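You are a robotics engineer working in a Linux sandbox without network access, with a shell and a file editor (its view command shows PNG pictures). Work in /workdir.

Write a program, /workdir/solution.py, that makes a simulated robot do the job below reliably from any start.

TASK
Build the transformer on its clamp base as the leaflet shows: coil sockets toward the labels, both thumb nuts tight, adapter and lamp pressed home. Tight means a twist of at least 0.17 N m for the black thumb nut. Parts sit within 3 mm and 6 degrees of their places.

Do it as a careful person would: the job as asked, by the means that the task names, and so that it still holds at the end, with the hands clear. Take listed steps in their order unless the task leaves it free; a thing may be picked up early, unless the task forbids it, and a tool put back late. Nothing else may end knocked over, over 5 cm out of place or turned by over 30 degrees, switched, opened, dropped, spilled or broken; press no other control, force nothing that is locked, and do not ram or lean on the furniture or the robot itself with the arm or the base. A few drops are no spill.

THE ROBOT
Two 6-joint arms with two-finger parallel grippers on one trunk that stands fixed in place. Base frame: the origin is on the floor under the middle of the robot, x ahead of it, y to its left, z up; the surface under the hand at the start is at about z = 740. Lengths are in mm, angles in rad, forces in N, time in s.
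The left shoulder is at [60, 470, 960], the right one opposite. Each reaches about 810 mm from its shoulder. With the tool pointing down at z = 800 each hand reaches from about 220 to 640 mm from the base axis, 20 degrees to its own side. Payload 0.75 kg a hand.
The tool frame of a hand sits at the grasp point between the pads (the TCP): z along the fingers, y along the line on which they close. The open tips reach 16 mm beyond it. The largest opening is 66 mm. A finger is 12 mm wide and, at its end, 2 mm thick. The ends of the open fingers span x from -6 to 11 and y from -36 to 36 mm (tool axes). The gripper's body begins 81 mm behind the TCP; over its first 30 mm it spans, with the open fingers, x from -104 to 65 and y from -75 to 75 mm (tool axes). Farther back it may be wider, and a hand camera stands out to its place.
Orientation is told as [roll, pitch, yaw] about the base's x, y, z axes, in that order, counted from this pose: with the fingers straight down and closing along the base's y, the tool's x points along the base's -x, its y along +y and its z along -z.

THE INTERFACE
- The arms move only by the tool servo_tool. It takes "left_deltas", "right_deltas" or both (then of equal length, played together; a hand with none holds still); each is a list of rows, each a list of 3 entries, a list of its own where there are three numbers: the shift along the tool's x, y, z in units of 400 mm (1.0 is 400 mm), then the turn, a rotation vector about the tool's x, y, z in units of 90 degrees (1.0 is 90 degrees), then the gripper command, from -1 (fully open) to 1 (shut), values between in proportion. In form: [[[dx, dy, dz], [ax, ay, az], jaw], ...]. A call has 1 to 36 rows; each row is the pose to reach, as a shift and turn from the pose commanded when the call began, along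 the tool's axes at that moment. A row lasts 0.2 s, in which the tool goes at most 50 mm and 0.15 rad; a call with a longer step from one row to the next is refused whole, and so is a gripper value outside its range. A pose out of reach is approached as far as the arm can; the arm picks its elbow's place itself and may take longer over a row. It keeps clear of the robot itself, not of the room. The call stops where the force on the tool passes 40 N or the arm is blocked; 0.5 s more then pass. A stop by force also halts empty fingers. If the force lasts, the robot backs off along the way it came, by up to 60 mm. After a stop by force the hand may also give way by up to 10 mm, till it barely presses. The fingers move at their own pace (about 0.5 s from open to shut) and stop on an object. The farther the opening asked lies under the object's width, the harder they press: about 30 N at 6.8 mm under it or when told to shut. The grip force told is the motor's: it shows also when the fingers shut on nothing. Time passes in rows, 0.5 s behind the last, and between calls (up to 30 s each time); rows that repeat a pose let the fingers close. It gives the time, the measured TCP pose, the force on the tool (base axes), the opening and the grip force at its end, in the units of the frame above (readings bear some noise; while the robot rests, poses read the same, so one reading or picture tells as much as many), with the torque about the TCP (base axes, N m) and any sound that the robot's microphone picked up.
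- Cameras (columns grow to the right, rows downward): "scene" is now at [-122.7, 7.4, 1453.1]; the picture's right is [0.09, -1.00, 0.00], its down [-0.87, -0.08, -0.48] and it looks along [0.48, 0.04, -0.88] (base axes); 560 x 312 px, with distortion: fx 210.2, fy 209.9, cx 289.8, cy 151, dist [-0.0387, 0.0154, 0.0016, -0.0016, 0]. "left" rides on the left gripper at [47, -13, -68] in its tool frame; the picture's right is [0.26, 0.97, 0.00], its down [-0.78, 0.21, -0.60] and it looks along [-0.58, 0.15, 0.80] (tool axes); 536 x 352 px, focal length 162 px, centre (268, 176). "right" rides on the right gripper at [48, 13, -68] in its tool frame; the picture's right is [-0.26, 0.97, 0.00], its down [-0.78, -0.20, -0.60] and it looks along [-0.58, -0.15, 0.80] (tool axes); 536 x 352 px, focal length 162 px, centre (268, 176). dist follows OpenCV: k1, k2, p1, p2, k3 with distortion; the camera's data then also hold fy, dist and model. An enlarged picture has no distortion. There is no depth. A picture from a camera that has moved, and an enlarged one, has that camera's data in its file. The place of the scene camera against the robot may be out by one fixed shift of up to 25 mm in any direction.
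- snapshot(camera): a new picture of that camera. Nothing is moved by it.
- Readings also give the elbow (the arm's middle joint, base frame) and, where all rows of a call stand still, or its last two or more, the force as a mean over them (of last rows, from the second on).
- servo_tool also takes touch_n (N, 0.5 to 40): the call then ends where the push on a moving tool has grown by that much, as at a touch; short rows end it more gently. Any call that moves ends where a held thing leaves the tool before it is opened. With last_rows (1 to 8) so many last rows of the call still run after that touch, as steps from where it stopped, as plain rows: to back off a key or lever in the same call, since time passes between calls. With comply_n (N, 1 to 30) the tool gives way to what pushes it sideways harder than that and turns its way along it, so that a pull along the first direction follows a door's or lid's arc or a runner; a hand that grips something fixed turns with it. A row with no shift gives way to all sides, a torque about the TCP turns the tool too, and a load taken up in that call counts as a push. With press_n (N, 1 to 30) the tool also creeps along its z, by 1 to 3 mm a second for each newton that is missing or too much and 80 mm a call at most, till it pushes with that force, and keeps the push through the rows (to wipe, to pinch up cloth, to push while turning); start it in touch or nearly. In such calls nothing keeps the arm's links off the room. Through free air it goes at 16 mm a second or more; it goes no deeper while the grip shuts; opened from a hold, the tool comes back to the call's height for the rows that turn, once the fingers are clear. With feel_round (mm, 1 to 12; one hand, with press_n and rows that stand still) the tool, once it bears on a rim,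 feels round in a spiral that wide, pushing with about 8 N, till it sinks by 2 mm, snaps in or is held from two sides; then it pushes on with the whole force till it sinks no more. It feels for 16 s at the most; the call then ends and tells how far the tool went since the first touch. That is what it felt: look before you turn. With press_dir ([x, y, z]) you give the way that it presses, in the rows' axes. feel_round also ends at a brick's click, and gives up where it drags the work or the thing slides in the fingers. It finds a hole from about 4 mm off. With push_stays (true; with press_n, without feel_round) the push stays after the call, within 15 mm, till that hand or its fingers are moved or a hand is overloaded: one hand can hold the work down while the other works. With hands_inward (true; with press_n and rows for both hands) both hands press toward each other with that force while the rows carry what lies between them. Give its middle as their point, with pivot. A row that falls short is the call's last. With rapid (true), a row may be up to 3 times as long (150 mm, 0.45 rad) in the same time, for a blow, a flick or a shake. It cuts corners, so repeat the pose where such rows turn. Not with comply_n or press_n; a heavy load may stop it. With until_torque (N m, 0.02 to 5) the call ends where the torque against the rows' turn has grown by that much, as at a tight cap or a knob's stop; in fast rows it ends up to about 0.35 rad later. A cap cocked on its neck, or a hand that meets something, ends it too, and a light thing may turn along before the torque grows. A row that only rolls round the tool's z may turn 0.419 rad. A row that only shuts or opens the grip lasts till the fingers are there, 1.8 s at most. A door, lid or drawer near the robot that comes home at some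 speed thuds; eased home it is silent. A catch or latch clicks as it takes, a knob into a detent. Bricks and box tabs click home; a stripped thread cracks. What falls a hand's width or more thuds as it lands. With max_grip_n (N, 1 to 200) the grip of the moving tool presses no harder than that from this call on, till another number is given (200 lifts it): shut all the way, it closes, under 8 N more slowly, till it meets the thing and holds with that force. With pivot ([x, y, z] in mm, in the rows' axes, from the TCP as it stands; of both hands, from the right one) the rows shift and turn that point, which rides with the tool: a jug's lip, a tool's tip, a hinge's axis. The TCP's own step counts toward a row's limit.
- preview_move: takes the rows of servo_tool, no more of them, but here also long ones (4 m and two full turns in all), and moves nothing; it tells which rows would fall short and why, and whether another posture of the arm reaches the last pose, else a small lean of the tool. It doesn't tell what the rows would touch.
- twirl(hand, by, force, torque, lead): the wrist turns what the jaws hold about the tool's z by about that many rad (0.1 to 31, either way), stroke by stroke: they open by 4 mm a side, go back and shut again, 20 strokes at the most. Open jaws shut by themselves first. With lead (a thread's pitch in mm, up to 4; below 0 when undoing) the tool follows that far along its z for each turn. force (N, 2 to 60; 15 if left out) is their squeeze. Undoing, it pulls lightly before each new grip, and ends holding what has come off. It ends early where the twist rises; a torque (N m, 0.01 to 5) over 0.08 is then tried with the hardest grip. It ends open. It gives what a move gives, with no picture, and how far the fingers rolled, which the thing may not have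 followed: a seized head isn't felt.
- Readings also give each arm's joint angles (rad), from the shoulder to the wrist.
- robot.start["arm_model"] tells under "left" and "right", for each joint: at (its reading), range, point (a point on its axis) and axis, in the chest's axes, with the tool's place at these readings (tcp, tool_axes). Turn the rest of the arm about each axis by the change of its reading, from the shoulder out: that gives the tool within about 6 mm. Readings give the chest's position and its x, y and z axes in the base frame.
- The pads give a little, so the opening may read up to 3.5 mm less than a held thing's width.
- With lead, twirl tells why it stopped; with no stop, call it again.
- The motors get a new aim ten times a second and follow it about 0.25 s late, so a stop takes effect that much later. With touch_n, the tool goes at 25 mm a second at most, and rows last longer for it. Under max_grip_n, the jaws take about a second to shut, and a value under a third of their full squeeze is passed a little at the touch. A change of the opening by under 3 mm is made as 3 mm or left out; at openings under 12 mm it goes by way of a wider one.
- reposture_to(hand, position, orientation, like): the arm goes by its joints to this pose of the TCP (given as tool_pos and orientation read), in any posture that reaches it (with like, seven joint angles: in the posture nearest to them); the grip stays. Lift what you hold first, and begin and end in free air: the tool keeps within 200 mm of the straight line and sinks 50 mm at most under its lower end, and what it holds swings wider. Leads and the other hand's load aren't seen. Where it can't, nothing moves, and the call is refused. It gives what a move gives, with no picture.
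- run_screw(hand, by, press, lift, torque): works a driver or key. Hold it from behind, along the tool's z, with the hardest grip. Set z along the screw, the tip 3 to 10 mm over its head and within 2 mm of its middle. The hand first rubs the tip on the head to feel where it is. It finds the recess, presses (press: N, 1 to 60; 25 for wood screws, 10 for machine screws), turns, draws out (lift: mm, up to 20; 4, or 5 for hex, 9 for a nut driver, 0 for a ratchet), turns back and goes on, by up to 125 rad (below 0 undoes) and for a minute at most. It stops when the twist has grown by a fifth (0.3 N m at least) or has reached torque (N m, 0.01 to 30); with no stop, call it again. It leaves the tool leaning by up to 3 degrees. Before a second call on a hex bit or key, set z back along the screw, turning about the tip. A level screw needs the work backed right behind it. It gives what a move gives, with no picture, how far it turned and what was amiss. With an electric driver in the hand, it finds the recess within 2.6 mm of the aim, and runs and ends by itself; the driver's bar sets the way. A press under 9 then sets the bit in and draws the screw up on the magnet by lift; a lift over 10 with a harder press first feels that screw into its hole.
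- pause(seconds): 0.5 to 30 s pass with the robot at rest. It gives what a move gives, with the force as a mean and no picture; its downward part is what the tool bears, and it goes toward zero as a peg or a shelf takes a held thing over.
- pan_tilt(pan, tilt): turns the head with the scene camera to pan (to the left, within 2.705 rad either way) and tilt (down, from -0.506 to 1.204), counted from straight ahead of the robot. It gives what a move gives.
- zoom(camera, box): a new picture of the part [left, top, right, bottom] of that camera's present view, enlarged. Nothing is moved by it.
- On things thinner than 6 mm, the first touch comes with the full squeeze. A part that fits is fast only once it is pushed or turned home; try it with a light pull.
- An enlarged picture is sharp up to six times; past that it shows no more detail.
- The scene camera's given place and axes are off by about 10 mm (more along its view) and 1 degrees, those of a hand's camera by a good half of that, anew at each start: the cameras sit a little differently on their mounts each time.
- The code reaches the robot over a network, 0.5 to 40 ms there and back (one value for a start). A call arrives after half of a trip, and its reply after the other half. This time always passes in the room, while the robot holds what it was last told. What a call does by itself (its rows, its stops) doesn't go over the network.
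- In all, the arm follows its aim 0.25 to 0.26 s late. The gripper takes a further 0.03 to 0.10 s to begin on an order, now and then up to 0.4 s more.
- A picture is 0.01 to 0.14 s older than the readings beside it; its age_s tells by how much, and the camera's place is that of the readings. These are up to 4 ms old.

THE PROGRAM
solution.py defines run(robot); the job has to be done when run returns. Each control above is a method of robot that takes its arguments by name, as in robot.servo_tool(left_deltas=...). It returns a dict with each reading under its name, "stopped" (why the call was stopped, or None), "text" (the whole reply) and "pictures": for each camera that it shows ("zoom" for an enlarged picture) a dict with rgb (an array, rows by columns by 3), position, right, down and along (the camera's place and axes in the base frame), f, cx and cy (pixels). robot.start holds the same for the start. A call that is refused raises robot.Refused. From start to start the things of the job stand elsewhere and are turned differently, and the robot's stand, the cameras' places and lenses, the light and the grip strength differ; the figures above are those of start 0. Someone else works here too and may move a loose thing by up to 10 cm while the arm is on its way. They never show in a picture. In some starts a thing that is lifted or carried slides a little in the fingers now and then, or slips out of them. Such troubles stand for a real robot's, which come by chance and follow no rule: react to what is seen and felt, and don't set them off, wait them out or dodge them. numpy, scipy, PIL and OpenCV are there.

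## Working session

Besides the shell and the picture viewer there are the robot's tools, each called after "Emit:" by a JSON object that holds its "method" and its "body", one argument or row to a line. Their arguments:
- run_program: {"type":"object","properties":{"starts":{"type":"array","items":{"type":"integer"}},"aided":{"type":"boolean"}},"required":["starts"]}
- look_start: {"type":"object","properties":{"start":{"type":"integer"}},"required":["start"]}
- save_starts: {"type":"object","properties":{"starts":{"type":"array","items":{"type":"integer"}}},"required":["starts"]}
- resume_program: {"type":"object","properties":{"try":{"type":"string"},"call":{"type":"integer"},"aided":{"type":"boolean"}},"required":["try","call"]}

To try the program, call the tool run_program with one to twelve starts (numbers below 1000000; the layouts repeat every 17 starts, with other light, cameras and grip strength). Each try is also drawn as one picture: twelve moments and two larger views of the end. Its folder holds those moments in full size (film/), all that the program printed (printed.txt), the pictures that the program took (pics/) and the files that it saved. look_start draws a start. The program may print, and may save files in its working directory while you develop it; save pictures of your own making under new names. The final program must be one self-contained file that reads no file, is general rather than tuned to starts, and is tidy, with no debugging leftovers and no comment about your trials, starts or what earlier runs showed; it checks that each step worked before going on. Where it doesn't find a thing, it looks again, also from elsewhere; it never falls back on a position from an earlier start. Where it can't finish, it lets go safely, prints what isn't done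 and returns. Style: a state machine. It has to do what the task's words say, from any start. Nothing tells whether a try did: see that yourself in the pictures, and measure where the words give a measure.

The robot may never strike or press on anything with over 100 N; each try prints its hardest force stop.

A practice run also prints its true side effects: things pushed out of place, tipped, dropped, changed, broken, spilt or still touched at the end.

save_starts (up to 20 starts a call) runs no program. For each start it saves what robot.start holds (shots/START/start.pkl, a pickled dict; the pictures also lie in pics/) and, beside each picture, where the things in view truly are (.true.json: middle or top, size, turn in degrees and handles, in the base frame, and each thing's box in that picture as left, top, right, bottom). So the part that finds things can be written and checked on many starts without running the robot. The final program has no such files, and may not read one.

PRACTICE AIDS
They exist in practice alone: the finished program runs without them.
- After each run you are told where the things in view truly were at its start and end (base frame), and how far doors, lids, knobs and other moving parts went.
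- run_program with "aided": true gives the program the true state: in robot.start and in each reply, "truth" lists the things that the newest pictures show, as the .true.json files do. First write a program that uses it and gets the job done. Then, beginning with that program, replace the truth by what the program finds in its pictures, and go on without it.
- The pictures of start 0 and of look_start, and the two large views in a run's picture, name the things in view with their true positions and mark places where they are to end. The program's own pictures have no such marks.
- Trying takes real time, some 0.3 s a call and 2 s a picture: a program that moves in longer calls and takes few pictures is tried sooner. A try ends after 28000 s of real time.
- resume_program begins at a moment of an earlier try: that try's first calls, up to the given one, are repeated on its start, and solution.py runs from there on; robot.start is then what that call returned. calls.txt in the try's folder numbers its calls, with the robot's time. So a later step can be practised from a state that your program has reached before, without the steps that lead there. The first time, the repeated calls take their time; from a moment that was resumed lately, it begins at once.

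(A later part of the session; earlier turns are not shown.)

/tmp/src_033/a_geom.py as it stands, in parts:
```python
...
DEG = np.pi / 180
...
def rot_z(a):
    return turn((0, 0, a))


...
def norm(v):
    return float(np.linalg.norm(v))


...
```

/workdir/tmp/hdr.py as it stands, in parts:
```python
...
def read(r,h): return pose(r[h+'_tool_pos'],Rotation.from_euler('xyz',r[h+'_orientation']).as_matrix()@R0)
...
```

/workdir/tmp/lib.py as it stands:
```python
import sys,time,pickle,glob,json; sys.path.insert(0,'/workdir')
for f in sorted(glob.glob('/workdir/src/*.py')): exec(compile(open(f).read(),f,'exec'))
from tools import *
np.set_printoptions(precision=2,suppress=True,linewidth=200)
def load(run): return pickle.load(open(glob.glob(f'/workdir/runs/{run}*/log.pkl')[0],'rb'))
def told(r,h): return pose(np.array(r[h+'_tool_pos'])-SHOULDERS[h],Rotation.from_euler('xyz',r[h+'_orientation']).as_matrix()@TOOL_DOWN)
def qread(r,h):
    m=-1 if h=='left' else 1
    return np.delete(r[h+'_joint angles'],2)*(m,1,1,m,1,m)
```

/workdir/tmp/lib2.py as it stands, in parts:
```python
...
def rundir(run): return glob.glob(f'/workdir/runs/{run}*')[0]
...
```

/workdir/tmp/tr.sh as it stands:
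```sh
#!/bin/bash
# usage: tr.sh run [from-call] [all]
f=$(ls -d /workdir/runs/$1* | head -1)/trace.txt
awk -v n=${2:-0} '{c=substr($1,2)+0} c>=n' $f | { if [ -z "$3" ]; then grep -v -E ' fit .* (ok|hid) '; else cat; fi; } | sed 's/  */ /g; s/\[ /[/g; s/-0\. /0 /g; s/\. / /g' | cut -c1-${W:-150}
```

```bash
cd /workdir && cat src/f_plan.py
```

```text
# ---------------------------------------------------------------------------
# Free space, as a map of heights
# ---------------------------------------------------------------------------

class Ground:
    """The height of the table and the things on it, for each square mm."""

    CORNER, SIZE = np.array([100, -620]), np.array([800, 1280])
    ROBOT_PLATFORM = 165, 835.0  # up to this x, so high
    NEIGHBOURS = 525, 830.0  # from this y on, so high

    def __init__(self, things):
        self.heights = np.full(self.SIZE, TABLE_TOP, np.float32)
        self.heights[:self.ROBOT_PLATFORM[0] - self.CORNER[0]] = self.ROBOT_PLATFORM[1]
        self.heights[:, self.NEIGHBOURS[0] - self.CORNER[1]:] = self.NEIGHBOURS[1]
        for thing in things:
            for solid in thing.shape.solids:
                self._raise(solid, thing.place)

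    def _raise(self, solid, T):
        corners = self.cell(apply(T, solid.corners))
        (x0, y0), (x1, y1) = corners.min(0), corners.max(0) + 1
        x, y = np.arange(x0, x1)[:, None] + self.CORNER[0], np.arange(y0, y1) + self.CORNER[1]
        top, bottom = np.inf, -np.inf
        for a, b, c, d in solid.planes @ inv(T):
            level = -(a * x + b * y + d) / (max(c, 1e-6) if c >= 0 else min(c, -1e-6))
            top, bottom = (np.minimum(top, level), bottom) if c >= 0 else (top, np.maximum(bottom, level))
        patch = self.heights[x0:x1, y0:y1]
        np.maximum(patch, np.where(top > bottom, top, 0), out=patch)

    def cell(self, points):
        return np.clip((points[..., :2] - self.CORNER + 0.5).astype(np.int32), 0, self.SIZE - 1)

    def under(self, points):
        cell = self.cell(points)
        return self.heights[cell[..., 0], cell[..., 1]]

    def settle(self, kind, T):
        """The pose in which a thing dropped at T comes to rest, and whether it lies flat there."""
        for _ in range(3):
            points, centre = apply(T, kind.skin), apply(T, kind.balance)
            floor = self.under(points)
            if np.ptp(floor) < 0.5 and _ == 0:
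                return shifted(T, UP * (floor - points[:, 2]).max()), True
            levers = np.c_[np.ones(len(points)), (points - centre)[:, :2]]
            lift, a, b = linprog([1, 0, 0], -levers, points[:, 2] - floor, bounds=[(None, None)] + [(-0.15, 0.15)] * 2).x
            T = pose(centre + lift * UP, turn((b, -a, 0))) @ pose(-centre) @ T
        return T, False


class Space(Ground):
    """The ground grown by several margins, to test points for the room they have."""

    ROOMS = np.array([1, 3, 6, 9, 12, 18, 36, 48, 60, 72])

    def __init__(self, things):
        super().__init__(things)
        grown, layers = self.heights, []
        cross, square = (cv2.getStructuringElement(shape, (3, 3)) for shape in (cv2.MORPH_CROSS, cv2.MORPH_RECT))
        for room in range(1, self.ROOMS[-1] + 1):
            grown = cv2.dilate(grown, square) + 1 if room % 3 == 1 else np.maximum(cv2.dilate(grown, cross), grown + 1)
            if room in self.ROOMS:
                layers.append((grown * 16).astype(np.int16))
        self.layers = np.stack(layers).ravel()

    def grown(self, points, room, wider=0):
        """The height under points of the ground grown by room; wider goes that many layers further."""
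        layer = np.clip(np.searchsorted(self.ROOMS, room) + wider, 0, len(self.ROOMS) - 1)
        cell = self.cell(points)
        return self.layers[(layer * self.SIZE[0] + cell[..., 0]) * self.SIZE[1] + cell[..., 1]] / np.float32(16)

    def cramped(self, points, room, wider=0):
        return self.grown(points, room, wider) > points[..., 2]


def carried(T, points):
    """The points of a body at each of the poses T."""
    return points.astype(np.float32) @ np.swapaxes(T[:, :3, :3], 1, 2).astype(np.float32) + T[:, None, :3, 3].astype(np.float32)


def body(arm, q, opening):
    """Points on the hand and along the forearm for each of the postures, and the room they need."""
    T, elbow, wrist, _ = chain(q)
    skin, room = hand_skin(arm.side, 2 * round(opening / 2 + 0.3))
    hand = carried(arm.root.place @ T, np.vstack([skin, [(0, 0, -150), (0, 0, -175)]]))
    forearm = apply(arm.root.place, wrist[:, None] + np.linspace(0, 1, 8)[:, None] * (elbow - wrist)[:, None])
    return np.concatenate([hand, forearm.astype(np.float32)], 1), np.r_[room, 36, 36, np.full(8, 48)]


def posture_costs(space, arm, T, weight, opening, lift, lenient=False):
    """What it costs to stand at each tool pose and to rise from it by lift; infinite if that cannot be."""
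    q, above, leeway = arm.posture_for(T), arm.posture_for(pose(lift * UP) @ T), 0.08 * lenient
    cost = np.maximum(strain(q, leeway), strain(above, leeway)) + np.where(np.abs(q - above).max(1) < 0.7 + leeway, 0, np.inf)
    overload = np.maximum(burden(q, weight) - arm.strength + 0.5, 0)
    cost += 0.7 * overload + np.where(overload > 0.5, np.where(q[:, 1] > 1.1 + leeway, np.inf, 3 * ramp(q[:, 1], 0.9, 1.1)), 0)
    for grudge in arm.grudges:
        cost += np.exp(-(((T - grudge) * (2, 2, 2, 0.02)) ** 2).sum((1, 2)))
    possible = np.flatnonzero(np.isfinite(cost))
    for batch in np.array_split(possible, len(possible) // 1000 + 1):
        points, room = body(arm, q[batch], opening)
        hit = space.cramped(points[:, room > lenient], room[room > lenient], -lenient).any(1)
        cost[batch[hit]] = np.inf
        points = points[~hit]
        cost[batch[~hit]] += 0.1 * np.sqrt(space.cramped(points, room, 1).sum(1)) + 0.04 * np.sqrt(space.cramped(points, room, 2).sum(1))
    return cost


# ---------------------------------------------------------------------------
# Paths through free space
# ---------------------------------------------------------------------------

def raised(arm, q, height):
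    """The posture with the hand higher up, drawn in toward the shoulder where it must be."""
    T = shifted(forward(q), height * UP)
    wrist = T[:3, 3] - HAND_LENGTH * T[:3, 2]
    limit = np.sqrt(max(max(585, norm(chain(q)[2])) ** 2 - wrist[2] ** 2, 1))
    T[:2, 3] -= unit(wrist[:2]) * max(norm(wrist[:2]) - limit, 0)
    return np.clip(inverse(T), np.minimum(LOWEST, q), np.maximum(HIGHEST, q))


def folding(arm, q, shoulder, random, daring):
    """Waypoints from q that fold the hand in under the arm, so that the shoulder can rise to an angle."""
    swung = q + random.normal(0, 0.3 * daring) * np.array([1, 0, 0, 0, 0, 0])
    folded = np.array([swung[0], q[1], 0.5, 0, 2.15, np.clip(q[5] + random.normal(0, daring), -2.8, 2.8)])
    while burden(folded, arm.weight) > arm.strength - 0.2:
        folded[2] += 0.03
    return [swung, folded, folded + max(q[1] - shoulder, 0.3) * np.array([0, -1, 1, 0, 0, 0])]


def plan_path(space, arm, goal):
    """Waypoints from the arm's posture to goal that keep the hand and its load clear."""
    start = arm.posture
    load = apply(arm.load.local, arm.load.kind.skin) if arm.load else np.zeros((0, 3))
    if start[1] - goal[1] < 0.07:
        goal = arm.within_strength(start, goal)

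    def crowding(a, b):
        """For postures from a to b: whether the arm is cramped, and whether it is near anything."""
        q = np.linspace(a, b, int(norm((b - a) * (600, 600, 450, 230, 230, 120)) / 6) + 2)
        points, room = body(arm, q, arm.opening)
        points = np.concatenate([points, carried(arm.root.place @ forward(q), load)], 1)
        room = np.r_[room, np.ones(len(load))]
        return space.cramped(points, room, -1).any(1), space.cramped(points, np.maximum(room + 6, 12)).any(1)

    def too_heavy(a, b):
        return (a[1] - b[1]) * arm.overloaded(np.linspace(a, b, 12)).mean() > 0.01

    def clear(way):
        return not any(too_heavy(a, b) or crowding(a, b)[1].any() for a, b in zip(way, way[1:]))

    def exits(q, leaving):
        """Lists of waypoints that lead from q into the open."""
        found = [] if crowding(q, q)[1][0] else [[q]]
        way = [q]
        for height in (25, 55, 95, 145, 205):
            above = raised(arm, q, height)
            if leaving:
                above = arm.within_strength(q, above)
            elif arm.overloaded(q):
                above = above if above[1] < q[1] else with_shoulder_at(q[1], above)
            way = way + [above]
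            hit, near = crowding(way[-2], way[-1])
            if hit[2:].any():
                break
            if not near[-1]:
                straight = not crowding(q, way[-1])[0][2:].any() and height < 60
                found.append([q, way[-1]] if straight else [q, way[1], way[-1]] if len(way) < 5 else [q, way[2], way[-1]])
        return found

    def length(way):
        return sum(norm((b - a) * (500, 500, 300, 200, 200, 120)) + 40 for a, b in zip(way, way[1:]))

    if length([start, goal]) < 130 and not too_heavy(start, goal) and not crowding(start, goal)[0].any():
        return [goal]
    pairs = sorted(itertools.product(exits(start, True), exits(goal, False)), key=lambda p: length(p[0] + p[1][::-1]))
    for out, into in pairs:
        if clear([out[-1], into[-1]]):
            return out[1:] + into[::-1]
    random = np.random.default_rng(0)
    for attempt in range(400 if pairs else 0):
        out, into = pairs[random.integers(len(pairs))]
        a, b, daring = out[-1], into[-1], 0.5 + attempt / 130
        if arm.overloaded(a) and (attempt % 2 or b[1] < a[1]):
            vias = folding(arm, a, b[1], random, daring)
        else:
            detour = random.normal((0, -0.3, 0.15, 0, 0, 0), (0.2, 0.25, 0.25, 0.4, 0.4, 0.5)) * daring
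            vias = [np.clip((a + b) / 2 + detour, LOWEST + 0.1, HIGHEST - 0.1)]
        if clear([a, *vias, b]):
            return out[1:] + vias + into[::-1]
    raise Setback(f"no free path for the {arm.side} arm")


# ---------------------------------------------------------------------------
# Choosing a grasp, and where to set a part down if one grasp cannot do it all
# ---------------------------------------------------------------------------

GRASP_PLAY, RELEASE_PLAY = 10.0, 6.0


def hand_fits(kind, tool, opening, up):
    """Whether the hand can come down to the pose tool, in a part's frame, without meeting the part."""
    skin, room = hand_skin("left", opening)
    rise = unit(up - (up @ tool[:3, 1]) * tool[:3, 1])
    points = np.vstack([apply(tool, skin) + height * rise for height in (0, 15, 35)])
    near = np.linalg.norm(points - kind.shape.middle, axis=1) < kind.shape.radius + 6
    return (kind.shape.gap(points[near]) > np.tile(np.where(room > 3, 5, -0.1), 3)[near]).all()


def insecurity(kind, tools, points, up):
    """A cost for grasps that lean, close up and down, or let the part's weight turn it between the pads."""
    axis = tools[:, :3, 1]
    twist = (np.cross(kind.balance - points, up) * axis).sum(1) * kind.weight
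    return 0.7 * (1 + tools[:, :3, 2] @ up) + 4 * (axis @ up) ** 2 + (twist / 70) ** 2


class Grasps:
    """All the proper ways to hold a kind of part: tool poses in the part's frame."""

    def __init__(self, kind):
        rows = []
        for point, axis, width, cost in kind.grips:
            first = unit(np.cross(axis, UP if abs(axis[2]) < 0.5 else X_AXIS))
            for angle, side, depth in itertools.product(np.arange(48) * 7.5 * DEG, SIDES, (6.5, 3.0)):
                z, y = turn(angle * axis) @ first, side * axis
                R = np.c_[np.cross(y, z), y, z]
                rows.append((pose(point + R @ (depth * UP - FINGERTIP), R), point, width, cost + (6.5 - depth) / 7))
        self.kind, self._usable = kind, {}
        self.tool, self.point, self.width, self.cost = map(np.array, zip(*rows))

    def usable(self, up):
        """The grasps that can be taken from above while the part's direction up is up, and their costs."""
        key = tuple(np.round(up, 2) + 0.0)
        if key not in self._usable:
            index = np.flatnonzero((np.abs(self.tool[:, :3, 1] @ up) < 0.5) & (self.tool[:, :3, 2] @ up < -0.2))
            index = np.array([i for i in index if hand_fits(self.kind, self.tool[i], self.width[i], up)], int)
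            self._usable[key] = index, self.cost[index] + insecurity(self.kind, self.tool[index], self.point[index], up)
        return self._usable[key]

    def transfer(self, arm, i, rest=None):
        return Transfer(arm, self.tool[i], self.point[i], self.tool[i, :3, 1], self.width[i], self.width[i],
                        self.width[i] + GRASP_PLAY, to_seat=rest is None, rest=rest)


grasps_of = functools.lru_cache(Grasps)


def hold_costs(space, arms, kind, places, play, lift, wanted=None):
    """Costs, for each place, of each pair of an arm and a grasp."""
    grasps = grasps_of(kind)
    usable = [grasps.usable(T[2, :3]) for T in places]
    at = np.concatenate([np.full(len(index), k) for k, (index, _) in enumerate(usable)])
    index, own = (np.concatenate(column) for column in zip(*usable))
    costs = np.full((len(places), len(arms), len(grasps.tool)), np.inf, np.float32)
    for (a, arm), width in itertools.product(enumerate(arms), set(grasps.width)):
        some = (grasps.width[index] == width) & (True if wanted is None else wanted[a, index])
        T = np.asarray(places)[at[some]] @ grasps.tool[index[some]]
        costs[at[some], a, index[some]] = own[some] + posture_costs(space, arm, T, kind.weight, width + play, lift)
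    return costs


def nearest_twin(kind, R, to):
    """The turn R or one that looks the same, whichever tips the part least from the turn to."""
    return max((R @ twin for twin in kind.twins), key=lambda other: other[2] @ to[2] + 0.01 * np.trace(other.T @ to))


def resting_places(space, kind, turns):
    """Poses in which the part can be set down on free patches of the board."""
    free = (np.abs(space.heights - BOARD_TOP) < 0.3).astype(np.uint8)
    room = cv2.distanceTransform(free, cv2.DIST_L2, 3)[::5, ::5]
    cells = np.stack(np.indices(room.shape), -1) * 5 + space.CORNER
    farthest = np.max([np.linalg.norm(cells - shoulder[:2], axis=2) for shoulder in SHOULDERS.values()], 0)
    merit = np.where(room > 12, np.minimum(room, 45) - farthest / 6, -np.inf)
    places = []
    for _ in range(14):
        if not np.isfinite(merit.max()):
            break
        spot = cells[np.unravel_index(merit.argmax(), merit.shape)]
        merit[np.linalg.norm(cells - spot, axis=2) < 22 + len(places) / len(turns) / 3] = -np.inf
        for R, yaw in itertools.product(turns, np.arange(18) * 20 * DEG):
            R = rot_z(yaw) @ R
            T = pose(np.r_[spot - (R @ kind.shape.middle)[:2], BOARD_TOP - (kind.skin @ R[2]).min()], R)
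            skin = apply(T, kind.skin)
            if space.under(skin).min() > BOARD_TOP - 1 and not space.cramped(skin * (1, 1, 0) + (BOARD_TOP + 7) * UP, 6).any():
                places.append(T)
    return places


@dataclasses.dataclass
class Transfer:
    """One pick and place: who takes the part how, and whether to its seat or to a resting place.

    The fingers close on the part's point along its axis. It is width wide if they meet it squarely,
    and span wide as they come; they come with the opening."""

    arm: Arm
    grasp: np.ndarray
    point: np.ndarray
    axis: np.ndarray
    width: float
    span: float
    opening: float
    to_seat: bool = False
    rest: np.ndarray = None


def cheapest(costs):
    return np.unravel_index(costs.argmin(), costs.shape)


@functools.lru_cache
def surface(kind):
    ends = zip(kind.shape.corners.min(0), kind.shape.corners.max(0))
    grid = np.stack(np.meshgrid(*(np.linspace(a, b, int((b - a) / 2) + 1) for a, b in ends)), -1).reshape(-1, 3)
    return grid[np.abs(kind.shape.gap(grid) + 0.7) < 1.2]


def pinched(kind, tool, width):
    """From where to where along the tool's y a part lies between the fingers, if both get a hold on it."""
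    x, y, z = (apply(inv(tool), surface(kind)) - FINGERTIP).T
    between = (z < 0) & (np.abs(x) < 5 - 0.36 * z) & (np.abs(y) < 0.7 * width + 4)
    y, z = y[between], z[between]
    if len(y) and np.ptp(y) > width - 2 and max(z[y < y.min() + 2].min(), z[y > y.max() - 2].min()) < -4:
        return y.min(), y.max()
    return np.nan, np.nan


def plan_removal(space, arms, part, count=8000):
    """A transfer that only takes the part elsewhere, if need be by a skew or shallow grasp."""
    kind, up, random = part.kind, part.place[2, :3], np.random.default_rng(0)
    grips = [*kind.grips, *kind.poor_grips]
    picks = random.choice([i for i, grip in enumerate(grips) if abs(grip[1] @ up) < 0.85], count)
    point, axis, width, cost = (np.array(column, float)[picks] for column in zip(*grips))
    axis, depth = axis * random.choice(SIDES, (count, 1)), random.uniform(-2, 7, count)
    y = unit(axis + random.normal(size=(count, 3)) * random.choice((0, 0.2, 0.3, 0.4), (count, 1)))
    x = unit(np.cross(y, random.normal(-up, 0.8, (count, 3))))
    z, skew = np.cross(x, y), np.arccos(np.minimum((y * axis).sum(1), 1))
    tools = np.tile(np.eye(4), (count, 1, 1))
    tools[:, :3] = np.stack([x, y, z, point - FINGERTIP[0] * x + (depth - FINGERTIP[2])[:, None] * z], -1)
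    cost += (skew / (20 * DEG)) ** 2 + (7 - depth) / 7 + insecurity(kind, tools, point, up)
    options = []
    for arm in arms:
        index = np.flatnonzero((skew < 36 * DEG) & (z @ up < -0.3) & np.isfinite(strain(arm.posture_for(part.place @ tools))))
        low, high = np.reshape([pinched(kind, tools[i], width[i]) for i in index], (-1, 2)).T
        centred = tools[index]
        centred[:, :3, 3] += y[index] * (low + high)[:, None] / 2
        openings = 2 * np.ceil((high - low + RELEASE_PLAY) / 2)
        for opening in set(openings[openings <= FULL_OPENING]):
            some = np.flatnonzero(openings == opening)
            totals = cost[index[some]] + posture_costs(space, arm, part.place @ centred[some], kind.weight, opening, 40)
            options += [(total, Transfer(arm, centred[k], point[i], axis[i], width[i], max(high[k] - low[k], width[i]), opening))
                        for total, k, i in zip(totals, some, index[some]) if np.isfinite(total)]
    options.sort(key=lambda option: option[0])
    return next((option for _, option in options if hand_fits(kind, option.grasp, option.opening, up)), None)


def plan_transfer(space, arms, step):
    """The first transfer of the cheapest chain that brings the step's part to its seat."""
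    kind, now, regrasp = step.part.kind, step.part.place, 2.5
    grasps = grasps_of(kind)
    taking = hold_costs(space, arms, kind, [now], GRASP_PLAY, 40)[0]
    if np.isinf(taking.min()):
        return None
    goals = [step.goal @ pose(rotation=twin) for twin in kind.twins]
    ending = hold_costs(space, arms, kind, goals, RELEASE_PLAY, step.depth + 14)
    to_go = (ending + np.array([step.awkwardness(goal @ grasps.tool) for goal in goals])[:, None]).min(0)
    a, g = cheapest(taking + to_go)
    best = taking[a, g] + to_go[a, g]
    direct = grasps.transfer(arms[a], g) if np.isfinite(best) else None
    if best <= taking.min() + to_go.min() + regrasp:
        return direct

    turns = [nearest_twin(kind, R, now[:3, :3]) for R in kind.rests]
    nearest = max(range(len(turns)), key=lambda k: turns[k][2] @ now[2, :3])
    for chosen, wanted in (([turns[k] for k in {0, nearest}], np.isfinite(taking) | np.isfinite(to_go)), (turns, None)):
        places = resting_places(space, kind, chosen)
        if not places:
            continue
        holding = hold_costs(space, arms, kind, places, GRASP_PLAY, 40, wanted)
        onward = to_go
        for _ in range(1 if wanted is not None else 3):
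            from_place = (holding + onward).min((1, 2)) + regrasp
            setting_down = holding + from_place[:, None, None]
            onward = np.minimum(to_go, setting_down.min(0))
        total = taking + setting_down
        p, a, g = cheapest(total)
        if total[p, a, g] < best:
            return grasps.transfer(arms[a], g, places[p])
        if direct:
            break
    return direct


def turning_pose(arm, nut):
    """The hand around a nut, as upright as the arm's reach allows, with the last joint in the middle of its range."""
    centre = nut.place[:3, 3]
    out = unit((centre - arm.root.place[:3, 3]) * (1, 1, 0))
    leans, y = np.arange(0, 30, 0.25) * DEG, np.cross(UP, out)
    axes = np.outer(np.sin(leans), out) - np.outer(np.cos(leans), UP)
    poses = np.array([pose(centre - 13.4 * z, np.c_[np.cross(y, z), y, z]) for z in axes])
    return poses[np.argmin((leans / (15 * DEG)) ** 2 + 4 * ramp(arm.posture_for(poses)[:, 2], 0.85, 0.3) ** 2)]
```

```bash
cd /workdir && cat src/e_arm.py
```

```text
# ---------------------------------------------------------------------------
# Kinematics, for whole arrays of postures at once
# ---------------------------------------------------------------------------

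SHOULDERS = {"left": np.array([60.0, 470.0, 960.0]), "right": np.array([60.0, -470.0, 960.0])}
UPPER_ARM, ELBOW_SET, FOREARM, HAND_LENGTH = np.hypot(60, 300), np.arctan2(60, 300), 300.0, 199.7
TOOL_IN_WRIST, TOOL_DOWN = rot_y(90 * DEG), rot_y(np.pi)
LOWEST = np.array([-2.0, -1.5, 0.42, -2.9, 0.22, -2.95])
HIGHEST = np.array([2.0, 1.19, 2.95, 2.9, 2.0, 2.95])


def spin(axis, angles):
    i, j = (axis + 1) % 3, (axis + 2) % 3
    R = np.zeros(np.shape(angles) + (3, 3))
    R[..., axis, axis] = 1
    R[..., i, i] = R[..., j, j] = np.cos(angles)
    R[..., j, i] = np.sin(angles)
    R[..., i, j] = -R[..., j, i]
    return R


def chain(q):
    """Tool pose, elbow, wrist and joint axes, from the shoulder."""
    q = np.moveaxis(np.asarray(q, float), -1, 0)
    waist = spin(2, q[0])
    elbow = waist @ spin(1, q[1]) @ np.array([60.0, 0, 300])
    forearm = waist @ spin(1, q[1] + q[2] - 90 * DEG)
    wrist = elbow + FOREARM * forearm[..., 0]
    pitched = forearm @ spin(0, q[3]) @ spin(1, q[4])
    T = np.zeros(q.shape[1:] + (4, 4))
    T[..., :3, :3] = pitched @ spin(0, q[5]) @ TOOL_IN_WRIST
    T[..., :3, 3], T[..., 3, 3] = wrist + HAND_LENGTH * pitched[..., 0], 1
    axes = [waist[..., 2], waist[..., 1], waist[..., 1], forearm[..., 0], pitched[..., 1], pitched[..., 0]]
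    return T, elbow, wrist, np.stack(axes, -2)


def forward(q):
    return chain(q)[0]


def jacobian(q):
    """Change of the tool's pose, along its own axes, per change of each joint."""
    T, elbow, wrist, axes = chain(q)
    levers = T[:3, 3] - np.array([np.zeros(3), np.zeros(3), elbow, wrist, wrist, wrist])
    return np.hstack([np.cross(axes, levers) @ T[:3, :3], axes @ T[:3, :3]]).T


def inverse(T):
    """Joint angles with the elbow up and the wrist bent forward; a stretched arm if out of reach."""
    wrist = T[..., :3, 3] - HAND_LENGTH * T[..., :3, 2]
    out, up = np.hypot(wrist[..., 0], wrist[..., 1]), wrist[..., 2]
    cosine = (out ** 2 + up ** 2 - UPPER_ARM ** 2 - FOREARM ** 2) / (2 * UPPER_ARM * FOREARM)
    bend = np.arccos(np.clip(cosine, -1, 0.99))
    waist = np.arctan2(wrist[..., 1], wrist[..., 0])
    lift = np.arctan2(out, up) - np.arctan2(FOREARM * np.sin(bend), UPPER_ARM + FOREARM * np.cos(bend))
    M = np.swapaxes(spin(2, waist) @ spin(1, lift + bend - 90 * DEG), -1, -2) @ T[..., :3, :3] @ TOOL_IN_WRIST.T
    return np.stack([waist, lift - ELBOW_SET, bend + ELBOW_SET, np.arctan2(M[..., 1, 0], -M[..., 2, 0]),
                     np.arccos(np.clip(M[..., 0, 0], -1, 1)), np.arctan2(M[..., 0, 1], M[..., 0, 2])], -1)


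def strain(q, leeway=0.0):
    """A cost that rises toward the limits of the joints and is infinite near them."""
    spare = np.minimum(q - LOWEST, HIGHEST - q) - (0, 0.03, 0.1, 0.1, 0.08, 0.1)
    cost = (ramp(spare, 0.35, 0) ** 2).sum(-1) + 0.04 * q[..., 3] ** 2
    return np.where((spare > -leeway).all(-1), cost, np.inf)


def burden(q, weight):
    """The torque in N m that the arm's own weight and a load put on the shoulder."""
    T, elbow, wrist, axes = chain(q)
    moment = 8.6 * elbow + 11.8 * wrist + (6.2 + weight) * T[..., :3, 3]
    return (np.cross(UP, moment) * axes[..., 1, :]).sum(-1) / 1000


def with_shoulder_at(angle, q):
    """A posture that puts the tool where q does, and tilts it as little as the shoulder's angle allows."""
    T, others, weights = forward(q), [0, 2, 3, 4, 5], np.array([1, 1, 1, 40, 40, 40])
    held = q + (angle - q[1]) * np.array([0, 1, -1.5, 0, 0.5, 0])
    for _ in range(5):
        J = jacobian(held)[:, others] * weights[:, None]
        held[others] += np.linalg.lstsq(J, change_between(forward(held), T) * weights, rcond=None)[0]
        held[others] = np.clip(held, np.minimum(LOWEST, q), np.maximum(HIGHEST, q))[others]
    return held


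def blend(A, B, part):
    return nudge(A, part * change_between(A, B))


# ---------------------------------------------------------------------------
# Driving an arm
# ---------------------------------------------------------------------------

class Setback(Exception):
    """A step has not worked; the job may go on after a fresh look."""


class Linkage(Node):
    """The joints: their readings, and the offsets by which the true angles differ."""

    def __init__(self, belief, root, read):
        self.belief, self.parent, self.read, self.offsets = belief, root, read, np.zeros(6)
        self.slot = belief.add(self, np.diag([0.008, 0.008, 0.008, 0.025, 0.025, 0.045]) ** 2)

    @property
    def local(self):
        return forward(self.read + self.offsets)

    def slope(self):
        return adjoint(self.place) @ jacobian(self.read + self.offsets)

    def shift(self, change):
        self.offsets = self.offsets + change


class Drive:
    """How far the aim must lead each soft joint: its sag, plus its friction in the way it moves.

    A Kalman filter learns the rest: a drift of the tool's pose that changes as the aim moves on,
    and for each joint an offset and more or less friction."""

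    STIFFNESS = np.array([100.0, 265, 227, 50, 100, 20])  # N m / rad
    SAG = np.array([0, 26, 9.5, 38, 17.6, 0]) / 1000  # rad, with the hand 500 mm out from the joint
    FRICTION = np.array([2.3, 2.9, 2.8, 2.3, 2.9, 2.6]) / 1000
    LOAD_FRICTION = np.array([0, 17.3, 5.6, 0, 0, 0]) / 1000
    SCATTER = np.diag(np.repeat([0.7, 0.002, 0.001, 0.0007], [3, 3, 6, 6]) ** 2)
    MEMORY = np.repeat([30.0, 1000, 1e5], 6)  # mm

    def __init__(self):
        self.learned, self.covariance = np.zeros(18), self.SCATTER.copy()

    def slope(self, q, way):
        to_tool = np.kron(np.eye(2), forward(q)[:3, :3].T)
        return np.c_[np.linalg.solve(jacobian(q), to_tool), np.eye(6), np.diag(way)]

    def lead(self, q, way, push, weight):
        """push is the force that the tool is to exert and weight what it carries, in N."""
        T, elbow, wrist, axes = chain(q)
        joints = np.array([np.zeros(3), np.zeros(3), elbow, wrist, wrist, wrist])
        lever = (np.cross((wrist + T[:3, 3]) / 2 - joints, UP) * axes).sum(1) / 500
        bend = jacobian(q)[:3].T @ ((push + weight * UP) @ T[:3, :3]) / 1000 / self.STIFFNESS
        friction = self.FRICTION + self.LOAD_FRICTION * np.abs(lever) * (1 + weight / 25)
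        return self.SAG * lever + bend + way * friction + self.slope(q, way) @ self.learned

    def forget(self, distance):
        kept = np.exp(-distance / self.MEMORY)
        self.learned *= kept
        self.covariance = self.covariance * np.outer(kept, kept) + self.SCATTER * (1 - kept ** 2)

    def learn(self, q, way, moved, shortfall):
        """Returns the part of the joints' shortfall that is real, not rounding of the encoders."""
        H = self.slope(q, way) * moved[:, None]
        cross = self.covariance @ H.T
        gain = cross @ np.linalg.inv(H @ cross + 0.001 ** 2 * np.eye(6))
        self.learned += gain @ shortfall
        self.covariance -= gain @ cross.T
        return H @ gain @ shortfall


class Arm:
    CAMERAS = {
        "left": pose((47.4, -12.5, -68), Rotation.from_euler("ZX", (75.16, -36.63), degrees=True).as_matrix()),
        "right": pose((47.3, 12.5, -67.8), Rotation.from_euler("ZX", (104.84, -36.62), degrees=True).as_matrix())}
    SLACK = spread(0.7, 0.2)
    ROUNDING = 0.0014  # of the joint readings

    def __init__(self, robot, side, belief):
        self.robot, self.side = robot, side
        self.root = Node(belief, None, pose(SHOULDERS[side]), spread((2, 2, 3), 0.15))
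        self.joints = Linkage(belief, self.root, self.reading(robot.start))
        self.tool = Node(belief, self.joints, np.eye(4), self.SLACK)
        self.camera = Node(belief, self.tool, self.CAMERAS[side], spread((4, 4, 9), 0.6))
        self.drive, self.push, self.way = Drive(), np.zeros(3), np.zeros(6)
        self.aim = self.goal = self.joints.read
        self.jaw, self.load, self.reply, self.synced = FULL_OPENING, None, robot.start, False
        self.strength = 14.6  # N m: under a greater burden the shoulder holds, but cannot rise
        self.grudges = []  # poses of the tool at which something has failed
        self.sounds = ""

    @property
    def place(self):
        return self.tool.place

    @property
    def opening(self):
        return self.reply[self.side + "_gripper_width"]

    @property
    def posture(self):
        return self.joints.read + self.joints.offsets

    @property
    def weight(self):
        return self.load.kind.weight if self.load else 0

    @property
    def twist(self):
        """The torque against a clockwise roll."""
        return -self.place[:3, 2] @ self.reply[self.side + "_wrist_torque"]

    def reading(self, reply):
        """The joint readings, refined by the finer reading of the tool's pose."""
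        mirror = -1 if self.side == "left" else 1
        q = np.delete(reply[self.side + "_joint angles"], 2) * (mirror, 1, 1, mirror, 1, mirror)
        told = pose(reply[self.side + "_tool_pos"] - SHOULDERS[self.side],
                    Rotation.from_euler("xyz", reply[self.side + "_orientation"]).as_matrix() @ TOOL_DOWN)
        weights = np.array([0.004] * 3 + [1.0] * 3)
        J, miss = jacobian(q) * weights[:, None], change_between(forward(q), told) * weights
        return q + np.linalg.solve(J.T @ J + np.eye(6), J.T @ miss)

    def take_over(self):
        """Sets the servo's aim to a known pose near the present one, as rows count from it."""
        aim = self.aim_for(self.joints.read, np.zeros(6))
        T = forward(aim)
        try:
            self.reply = self.robot.reposture_to(
                hand=self.side, position=(T[:3, 3] + SHOULDERS[self.side]).tolist(),
                orientation=Rotation.from_matrix(T[:3, :3] @ TOOL_DOWN).as_euler("xyz").tolist(),
                like=list(self.reply[self.side + "_joint angles"]))
        except self.robot.Refused:
            return
        self.aim, self.way, self.goal, self.synced = aim, np.zeros(6), self.joints.read, True
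        self.check_stop()
        self.note(self.reading(self.reply))

    def check_stop(self):
        """After a stop the servo aims at the pose in which the arm has come to rest."""
        if self.reply["stopped"]:
            self.aim = self.goal = self.reading(self.reply)
            self.note(self.aim)
            self.synced = False
            raise Setback(f"the {self.side} arm was stopped: {self.reply['stopped']}")

    def posture_for(self, T):
        return inverse(inv(self.root.place) @ T @ inv(self.tool.local))

    def overloaded(self, q):
        return burden(q, self.weight) > self.strength

    def within_strength(self, last, q):
        """The posture q, or the next best one if the shoulder cannot rise to it from the posture last."""
        return with_shoulder_at(last[1], q) if q[1] < last[1] and self.overloaded(last) else q

    def place_at(self, q):
        return self.root.place @ forward(q) @ self.tool.local

    def send(self, aims, jaws=None, **options):
        """Plays one row for each aim, split into as many rows and calls as the servo needs."""
        rows, last = [], self.aim
        for aim, jaw in zip(aims, jaws or [self.jaw] * len(aims)):
            step = change_between(forward(last), forward(aim))
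            pure_roll = norm(step[:5] * (1, 1, 1, 200, 200)) < 1e-6
            count = int(max(norm(step[:3]) / 47, norm(step[3:]) / (0.41 if pure_roll else 0.142))) + 1
            rows += [(last + (aim - last) * (k + 1) / count, jaw) for k in range(count)]
            last = aim
        while rows:
            origin, deltas = forward(self.aim), []
            while rows and len(deltas) < 36 and not (deltas and norm(deltas[-1][1]) > 1.7):
                self.aim, self.jaw = rows.pop(0)
                step = change_between(origin, forward(self.aim))
                deltas.append([list(step[:3] / 400), list(step[3:] / (90 * DEG)), 1 - 2 * self.jaw / FULL_OPENING])
            self.reply = self.robot.servo_tool(**{self.side + "_deltas": deltas}, **options)
            self.sounds += str(self.reply.get("heard", ""))
            self.check_stop()
        return self.reading(self.reply)

    def note(self, read):
        distance = norm((read - self.joints.read) * (500, 500, 300, 200, 200, 100))
        self.tool.fade(np.exp(-distance / 100), self.SLACK)
        self.tool.doubt(spread(0.4, 0.1))
        self.joints.read = read

    def aim_for(self, goal, way):
        return goal + self.drive.lead(goal, way, self.push, self.weight)

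    def follow(self, postures, free=True, dwell=0):
        """Goes through the postures, a row for each. A move that is not free may meet resistance."""
        start = last = self.joints.read if free else self.goal
        rows, way = [], self.way
        for q in postures:
            goal = self.within_strength(last + self.joints.offsets, q) - self.joints.offsets
            moving = np.abs(goal - last) > 0.0003
            way, last = np.where(moving, np.sign(goal - last), way), np.where(moving, goal, last)
            rows.append((goal, way))
        step = change_between(forward(self.aim), forward(self.aim_for(goal, way)))
        self.drive.forget(norm(step[:3]) + 380 * norm(step[3:]) + 0.5)
        try:
            read = self.send([self.aim_for(*row) for row in rows + rows[-1:] * dwell])
        except Setback:
            if goal[1] < self.joints.read[1] - 0.02 and burden(self.posture, self.weight) > 13.8:
                self.strength = min(self.strength, burden(self.posture, self.weight) - 0.3)
            raise
        self.goal, self.way = goal, way
        if free and self.synced:
            moved = last != start
            real = self.drive.learn(goal, way, moved, goal - read)
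            read = np.clip(np.where(moved, goal - real, start), read - self.ROUNDING, read + self.ROUNDING)
        self.note(read)

    def travel(self, waypoints):
        """Goes along straight lines in joint space, easing in and out of each."""
        postures, last = [], self.posture
        for q in waypoints:
            along_way = forward(np.linspace(last, q, 8))
            steps = np.array([change_between(a, b) for a, b in zip(along_way, along_way[1:])])
            rows = max(np.linalg.norm(steps[:, :3], axis=1).sum() / 34, np.linalg.norm(steps[:, 3:], axis=1).sum() / 0.115,
                       np.abs(q - last).max() / 0.14)
            speed = np.minimum(np.minimum(np.arange(int(rows) + 3) + 1, np.arange(int(rows) + 3)[::-1] + 0.7), 3)
            postures += [last + (q - last) * part for part in speed.cumsum() / speed.sum()]
            last = q
        self.follow(postures, dwell=1)

    def slide(self, T, pace=10.0, free=True, dwell=0):
        """Takes the tool straight to T at pace mm a row."""
        start = self.place if free else self.place_at(self.goal + self.joints.offsets)
        step = change_between(start, T)
        count = int(max(norm(step[:3]), 120 * norm(step[3:])) / pace) + 1
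        postures = np.array([self.posture_for(blend(start, T, (k + 1) / count)) for k in range(count)])
        beyond = np.maximum(LOWEST - postures, postures - HIGHEST).max() > 0.07
        if beyond or np.abs(np.diff(postures, axis=0, prepend=[self.posture])).max() > 1:
            raise Setback(f"the {self.side} arm cannot reach")
        self.follow(postures, free, dwell)

    def roll(self, angle, pace=0.41, **options):
        """Turns the last joint alone to an angle."""
        way = np.r_[self.way[:5], np.sign(angle - self.posture[5])]
        goal = np.r_[self.goal[:5], angle - self.joints.offsets[5]]
        aim = np.r_[self.aim[:5], self.aim_for(goal, way)[5]]
        read = self.send(np.linspace(self.aim, aim, int(abs(aim[5] - self.aim[5]) / pace) + 2)[1:], **options)
        self.goal, self.way = goal, way
        self.note(np.clip(np.r_[self.joints.read[:5], goal[5]], read - self.ROUNDING, read + self.ROUNDING))

    def squeeze(self, opening, **options):
        """Opens or shuts the fingers and leaves the aim as it is."""
        read = self.send([self.aim] * 2, [opening] * 2, **options)
        self.note(np.clip(self.joints.read, read - self.ROUNDING, read + self.ROUNDING))

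    def set_jaw(self, opening, **options):
        """Opens or shuts the fingers while the joints rest in the middle of their friction."""
        self.way, self.goal = np.zeros(6), self.joints.read
        aim = self.aim_for(self.goal, self.way)
        opening = float(np.clip(opening, 0, FULL_OPENING))
        read = self.send([aim] * 3, [self.jaw, opening, opening], **options)
        self.note(np.clip(self.goal, read - self.ROUNDING, read + self.ROUNDING))
```

```bash
cd /workdir && for s in 1 3 4 5 8 10; do echo "--- $s"; W=140 tmp/tr.sh 033_start$s 0 | awk '/ yoke (left|right) at/{p=1} / bar (left|right) at/{p=0} p' | grep -E 'off seat|released|check |in hand|SETBACK|yoke (left|right)' | tail -8 | cut -c1-135; done
```

```text
--- 1
[307 370s] off seat [0.1 -0.3 15.4 0.3 -0.1 0.2] F [4.8, -2.3, 2.4] T[0 0 15.] y0 t89
[310 371s] off seat [0.2 -0.5 8.5 -0.2 0.1 -0.1] F [-14.4, 9.6, -1.0] T[0 0 8.] y0 t89
[313 372s] off seat [0.1 0.6 4.2 0.3 0.1 0 ] F [3.8, -3.5, 1.4] T[0 0 3.] y0 t89
[316 374s] off seat [-1 -0.6 0.9 -0.3 0.4 0 ] F [-7.0, 4.4, 1.5] T[-1 0 0.] y0 t89
[319 375s] off seat [0.4 0.5 1.1 -0.1 0.1 -0.1] F [2.2, -0.5, 3.6] T[1 1 1.] y0 t89
[322 378s] released [0.6 0.8 0.6 0 0.4 -0.1] T[1 1 0.] y0 t90
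[322 378s] == check (545)
[325 385s] check yoke 0.81 [0.8 1.2 -0.5 1.4 -0.4 -0.5] T[1 1 0.] y0 t90
--- 3
[271 346s] off seat [0.9 -0.4 14.8 0.7 0.2 -0.3] F [4.6, -4.0, 2.1] T[1 -1 14.] y0 t1
[274 347s] off seat [0.2 0 7.5 -0.2 0.8 0 ] F [4.5, -4.6, 2.6] T[0 0 7.] y0 t0
[277 349s] off seat [-0.6 0.5 6 -0.2 -0.1 -0.1] F [1.8, -2.1, 2.3] T[0 1 6.] y0 t0
[280 350s] off seat [-0.5 0.6 1.6 0.1 0.4 0 ] F [4.8, -5.9, 2.4] T[0 1 2.] y0 t0
[283 352s] off seat [-0.4 0 -0.3 -0.1 -0.2 0 ] F [-8.0, 8.1, 3.0] T[0 0 0.] y0 t1
[286 355s] released [0.4 0.9 -0.5 0.6 -0.5 0.3] T[1 1 0.] y0 t0
[286 355s] == check (555)
[289 362s] check yoke 0.82 [0.7 1.4 -0.6 1.1 -0.4 -0.6] T[1 1 0.] y0 t0
--- 4
[276 350s] off seat [2.4 -0.3 15.5 0.3 -0.2 0 ] F [2.7, -2.4, 1.5] T[3 0 16.] y1 t1
[279 352s] off seat [0.4 -1 8.4 0.1 0.2 0 ] F [2.2, -2.8, 2.3] T[1 -1 9.] y1 t1
[282 353s] off seat [-1.1 -0.2 4.2 -0.3 0.1 -0.1] F [-6.7, 5.1, 0.2] T[0 0 4.] y1 t1
[285 355s] off seat [0.2 1.6 1.9 0.3 0.1 0.1] F [1.1, 0.6, 2.0] T[1 1 2.] y1 t1
[288 356s] off seat [0.6 0.7 -0.2 0 0.3 -0.1] F [6.2, -5.6, 4.6] T[2 1 0.] y1 t0
[291 360s] released [1.1 0.7 -0.2 0.1 0.4 0.1] T[2 1 0.] y1 t0
[291 360s] == check (564)
[294 367s] check yoke 0.79 [1.2 1.1 -0.3 1.1 -0.1 -0.3] T[2 1 0.] y1 t0
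--- 5
[187 244s] off seat [-0.7 0.3 18.6 1.2 2 -0.1] F [2.7, -2.7, 2.1] T[0 0 17.] y180 t0
[190 246s] off seat [0.8 0.5 7.3 -0.5 -0.9 0.3] F [1.6, -2.5, 1.9] T[1 0 6.] y180 t3
[193 247s] off seat [-0.9 0.1 4.9 0 0.1 0.1] F [-0.3, 0.6, 1.0] T[-1 0 4.] y180 t2
[196 248s] off seat [-1.3 -0.8 1.9 -0.1 0.7 0.3] F [-4.9, 5.8, 1.4] T[-1 -1 1.] y180 t2
[199 250s] off seat [-0.1 1.1 0.1 0.4 0.7 0.2] F [4.9, -7.1, 12.9] T[1 2 0.] y180 t0
[202 253s] released [-0.2 1 0.2 1.5 0.6 0.1] T[1 1 0.] y180 t0
[202 253s] == check (444)
[205 258s] check yoke 0.69 [0.1 1.5 -0.5 2.1 -0.5 -0.7] T[1 1 0.] y180 t0
--- 8
[265 325s] off seat [-0.9 0.1 14.8 0.4 0.6 -0.1] F [16.3, -16.9, -4.4] T[0 0 15.] y179 t0
[268 327s] off seat [1.1 0.5 9.3 0.4 -0.4 0.1] F [1.0, -2.0, 2.1] T[1 0 10.] y179 t1
[271 329s] off seat [0 0.3 5.4 -0.7 0 -0.2] F [-11.4, 12.2, -2.9] T[0 0 5.] y179 t1
[274 330s] off seat [0.1 -0.1 1.8 -0.5 0.1 -0.1] F [17.4, -17.6, -5.1] T[0 0 2.] y179 t0
[277 332s] off seat [-0.4 0.3 -0.3 -0.1 0 0 ] F [7.8, -7.6, 9.8] T[0 0 0.] y180 t0
[280 335s] released [-0.3 0.4 -0.6 -0.5 0.6 -0.2] T[0 0 0.] y180 t0
[280 335s] == check (533)
[283 342s] check yoke 0.8 [-0.4 0.8 -0.5 1.1 -0.4 -0.8] T[0 0 0.] y180 t0
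--- 10
[224 287s] off seat [-0.4 0.7 16.4 -0.3 -0.7 0.2] F [16.6, -13.5, -4.9] T[0 1 17.] y0 t2
[227 289s] off seat [-0.6 -0.4 6 -0.7 0.7 -0.1] F [-10.4, 8.8, -0.9] T[-1 0 6.] y0 t2
[230 290s] off seat [-0.7 2 5.5 0.3 -0.7 0.1] F [19.0, -15.8, -3.7] T[0 2 6.] y0 t3
[233 292s] off seat [0.4 0.8 1.3 0.1 -0.2 0 ] F [-15.6, 15.1, -3.8] T[1 1 2.] y0 t2
[236 293s] off seat [0.6 1.2 -0.3 0.5 0.6 0.1] F [12.2, -10.3, 10.5] T[1 1 0.] y0 t2
[239 297s] released [0.6 1.2 -1.2 0.1 1.2 0.3] T[1 1 0.] y0 t0
[239 297s] == check (454)
[242 303s] check yoke 0.81 [0.8 1.6 -0.5 0.8 -0.1 -0.3] T[1 1 0.] y0 t0
```

```bash
cd /workdir && cat > tmp/t42.py <<'E'
exec(open('/workdir/tmp/lib2.py').read())
import sys,re
for run in sys.argv[1:]:
    log=load(run); T={}; last=None; out=[]
    states={int(m.group(1)):m.group(2) for m in re.finditer(r'\[(\d+) \d+s\] == (\w+)',open(rundir(run)+'/trace.txt').read())}
    for i,l in enumerate(log):
        for t in l[2].get('truth') or []: T[t['name']]=t
        if 'iron yoke' in T and 'horseshoe core' in T and 'clamp base' in T:
            b=T['clamp base']; R=rot_z(b['yaw']*DEG)
            d=(np.array(T['iron yoke']['centre'])-b['centre'])@R; c=(np.array(T['horseshoe core']['centre'])-b['centre'])@R
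            if norm(d[:2])<8 and abs(T['iron yoke']['centre'][2]-843)<1.5:
                v=(tuple(d[:2].round(1)),tuple(c[:2].round(1)),round(T['iron yoke']['yaw']-b['yaw'],1))
                if v!=last:
                    st=states[max(k for k in states if k<=i)]
                    out.append(f'{i}{st[:4]} y{d[0]:.0f},{d[1]:.0f} c{c[0]:.0f},{c[1]:.0f} {v[2]:.0f}')
                last=v
    o=[x for k,x in enumerate(out) if k==0 or x.split(' ',1)[1]!=out[k-1].split(' ',1)[1]]
    print(run,' | '.join(o[:16]))
print(T['iron yoke'])
E
python tmp/t42.py 033_start1 033_start3 033_start4 033_start5 033_start8 033_start10
```

```text
033_start1 275alig y-0,-1 c0,0 0 | 278inse y1,2 c0,0 0 | 281rele y2,2 c0,0 0 | 302gras y1,2 c0,0 0 | 314alig y-1,0 c0,0 0 | 317inse y1,1 c0,0 0 | 485tigh y0,0 c0,0 0 | 682tigh y1,1 c0,1 0 | 749pres y1,1 c0,0 0 | 751pres y1,-0 c0,0 0 | 759rele y1,1 c0,0 0 | 802inse y1,2 c0,0 0 | 831inse y0,2 c0,0 0 | 832inse y0,2 c0,1 0 | 863inse y0,2 c-1,1 0
033_start3 281inse y0,0 c0,0 0 | 284rele y1,1 c0,0 0 | 543tigh y1,1 c1,-0 0 | 612run_ y0,1 c0,0 0 | 682tigh y1,1 c0,0 0 | 753rele y1,-0 c0,0 0 | 754rele y1,1 c0,0 0 | 829pres y0,1 c0,0 0 | 832pres y1,-0 c0,0 0 | 835pres y1,-0 c-0,-1 0 | 841rele y1,2 c0,0 0 | 885pres y1,1 c-0,-1 0 | 897pres y1,1 c0,0 0 | 901rele y1,3 c0,0 0 | 920pres y1,2 c1,-0 0 | 929pres y1,1 c1,-1 0
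033_start4 286inse y2,1 c0,0 1 | 377inse y2,-0 c0,0 1 | 457run_ y1,-0 c0,0 1 | 509tigh y2,-0 c0,0 1 | 510tigh y1,-0 c0,0 1 | 568run_ y2,-0 c0,0 1 | 617run_ y2,-0 c1,-0 1 | 655tigh y2,1 c1,1 0 | 657tigh y2,1 c1,-0 0 | 668tigh y1,1 c0,0 0 | 675tigh y2,1 c1,1 0 | 678tigh y1,1 c0,0 0 | 754pres y1,-0 c0,0 0 | 759pres y2,-0 c1,-0 0 | 766rele y2,1 c1,-0 0 | 788pres y2,-0 c1,-0 0
033_start5 194alig y-1,-1 c0,0 180 | 197inse y1,2 c0,1 180 | 200rele y1,1 c0,0 180 | 278inse y1,1 c1,-0 180 | 313run_ y1,1 c0,0 180 | 392tigh y0,1 c0,0 180 | 441inse y1,1 c0,0 180 | 480run_ y0,1 c0,0 180 | 558tigh y1,1 c0,0 180 | 598tigh y1,1 c1,-0 180 | 683pres y1,-0 c1,-0 180 | 688pres y1,-0 c0,0 180 | 689pres y1,-0 c-0,-1 180 | 694rele y0,0 c-0,-1 180 | 695rele y0,1 c0,0 180 | 715pres y0,0 c-0,-1 180
033_start8 240rele y1,2 c0,0 180 | 260gras y2,2 c0,0 180 | 275inse y0,0 c0,0 180 | 772pres y-0,-1 c0,0 180 | 775pres y-0,-1 c-0,-1 180 | 781pres y-0,-2 c-0,-1 180 | 784rele y-0,-1 c-0,-1 180 | 812pres y-0,-2 c-0,-1 180 | 815rele y0,0 c-0,-1 180 | 834pres y-0,-1 c-0,-1 180 | 840pres y-1,-1 c-0,-1 180 | 843rele y-1,0 c0,0 180 | 844rele y-1,1 c0,0 180 | 915inse y-1,2 c0,1 180 | 916inse y-1,1 c0,0 180 | 924inse y0,1 c0,0 180
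033_start10 209alig y-1,-1 c1,1 0 | 234inse y1,1 c1,1 0 | 318inse y1,2 c1,1 0 | 480rele y1,2 c0,1 0 | 503run_ y1,1 c1,-0 0 | 570tigh y1,2 c1,1 1 | 584tigh y1,1 c1,1 0 | 590tigh y1,1 c0,0 0 | 667pres y1,0 c0,0 0 | 673pres y1,0 c0,-1 0 | 675pres y1,-1 c0,-1 0 | 676pres y1,0 c0,0 0 | 679rele y1,2 c-0,1 0 | 698pres y1,1 c0,0 0 | 701pres y1,1 c0,0 1 | 707pres y-0,1 c0,0 0
{'name': 'iron yoke', 'centre': [496.0, 121.0, 843.0], 'size': [90.0, 20.0, 20.0], 'yaw': -91.0, 'tilt': 0, 'foot_top_z': [833.0, 853.0]}
```

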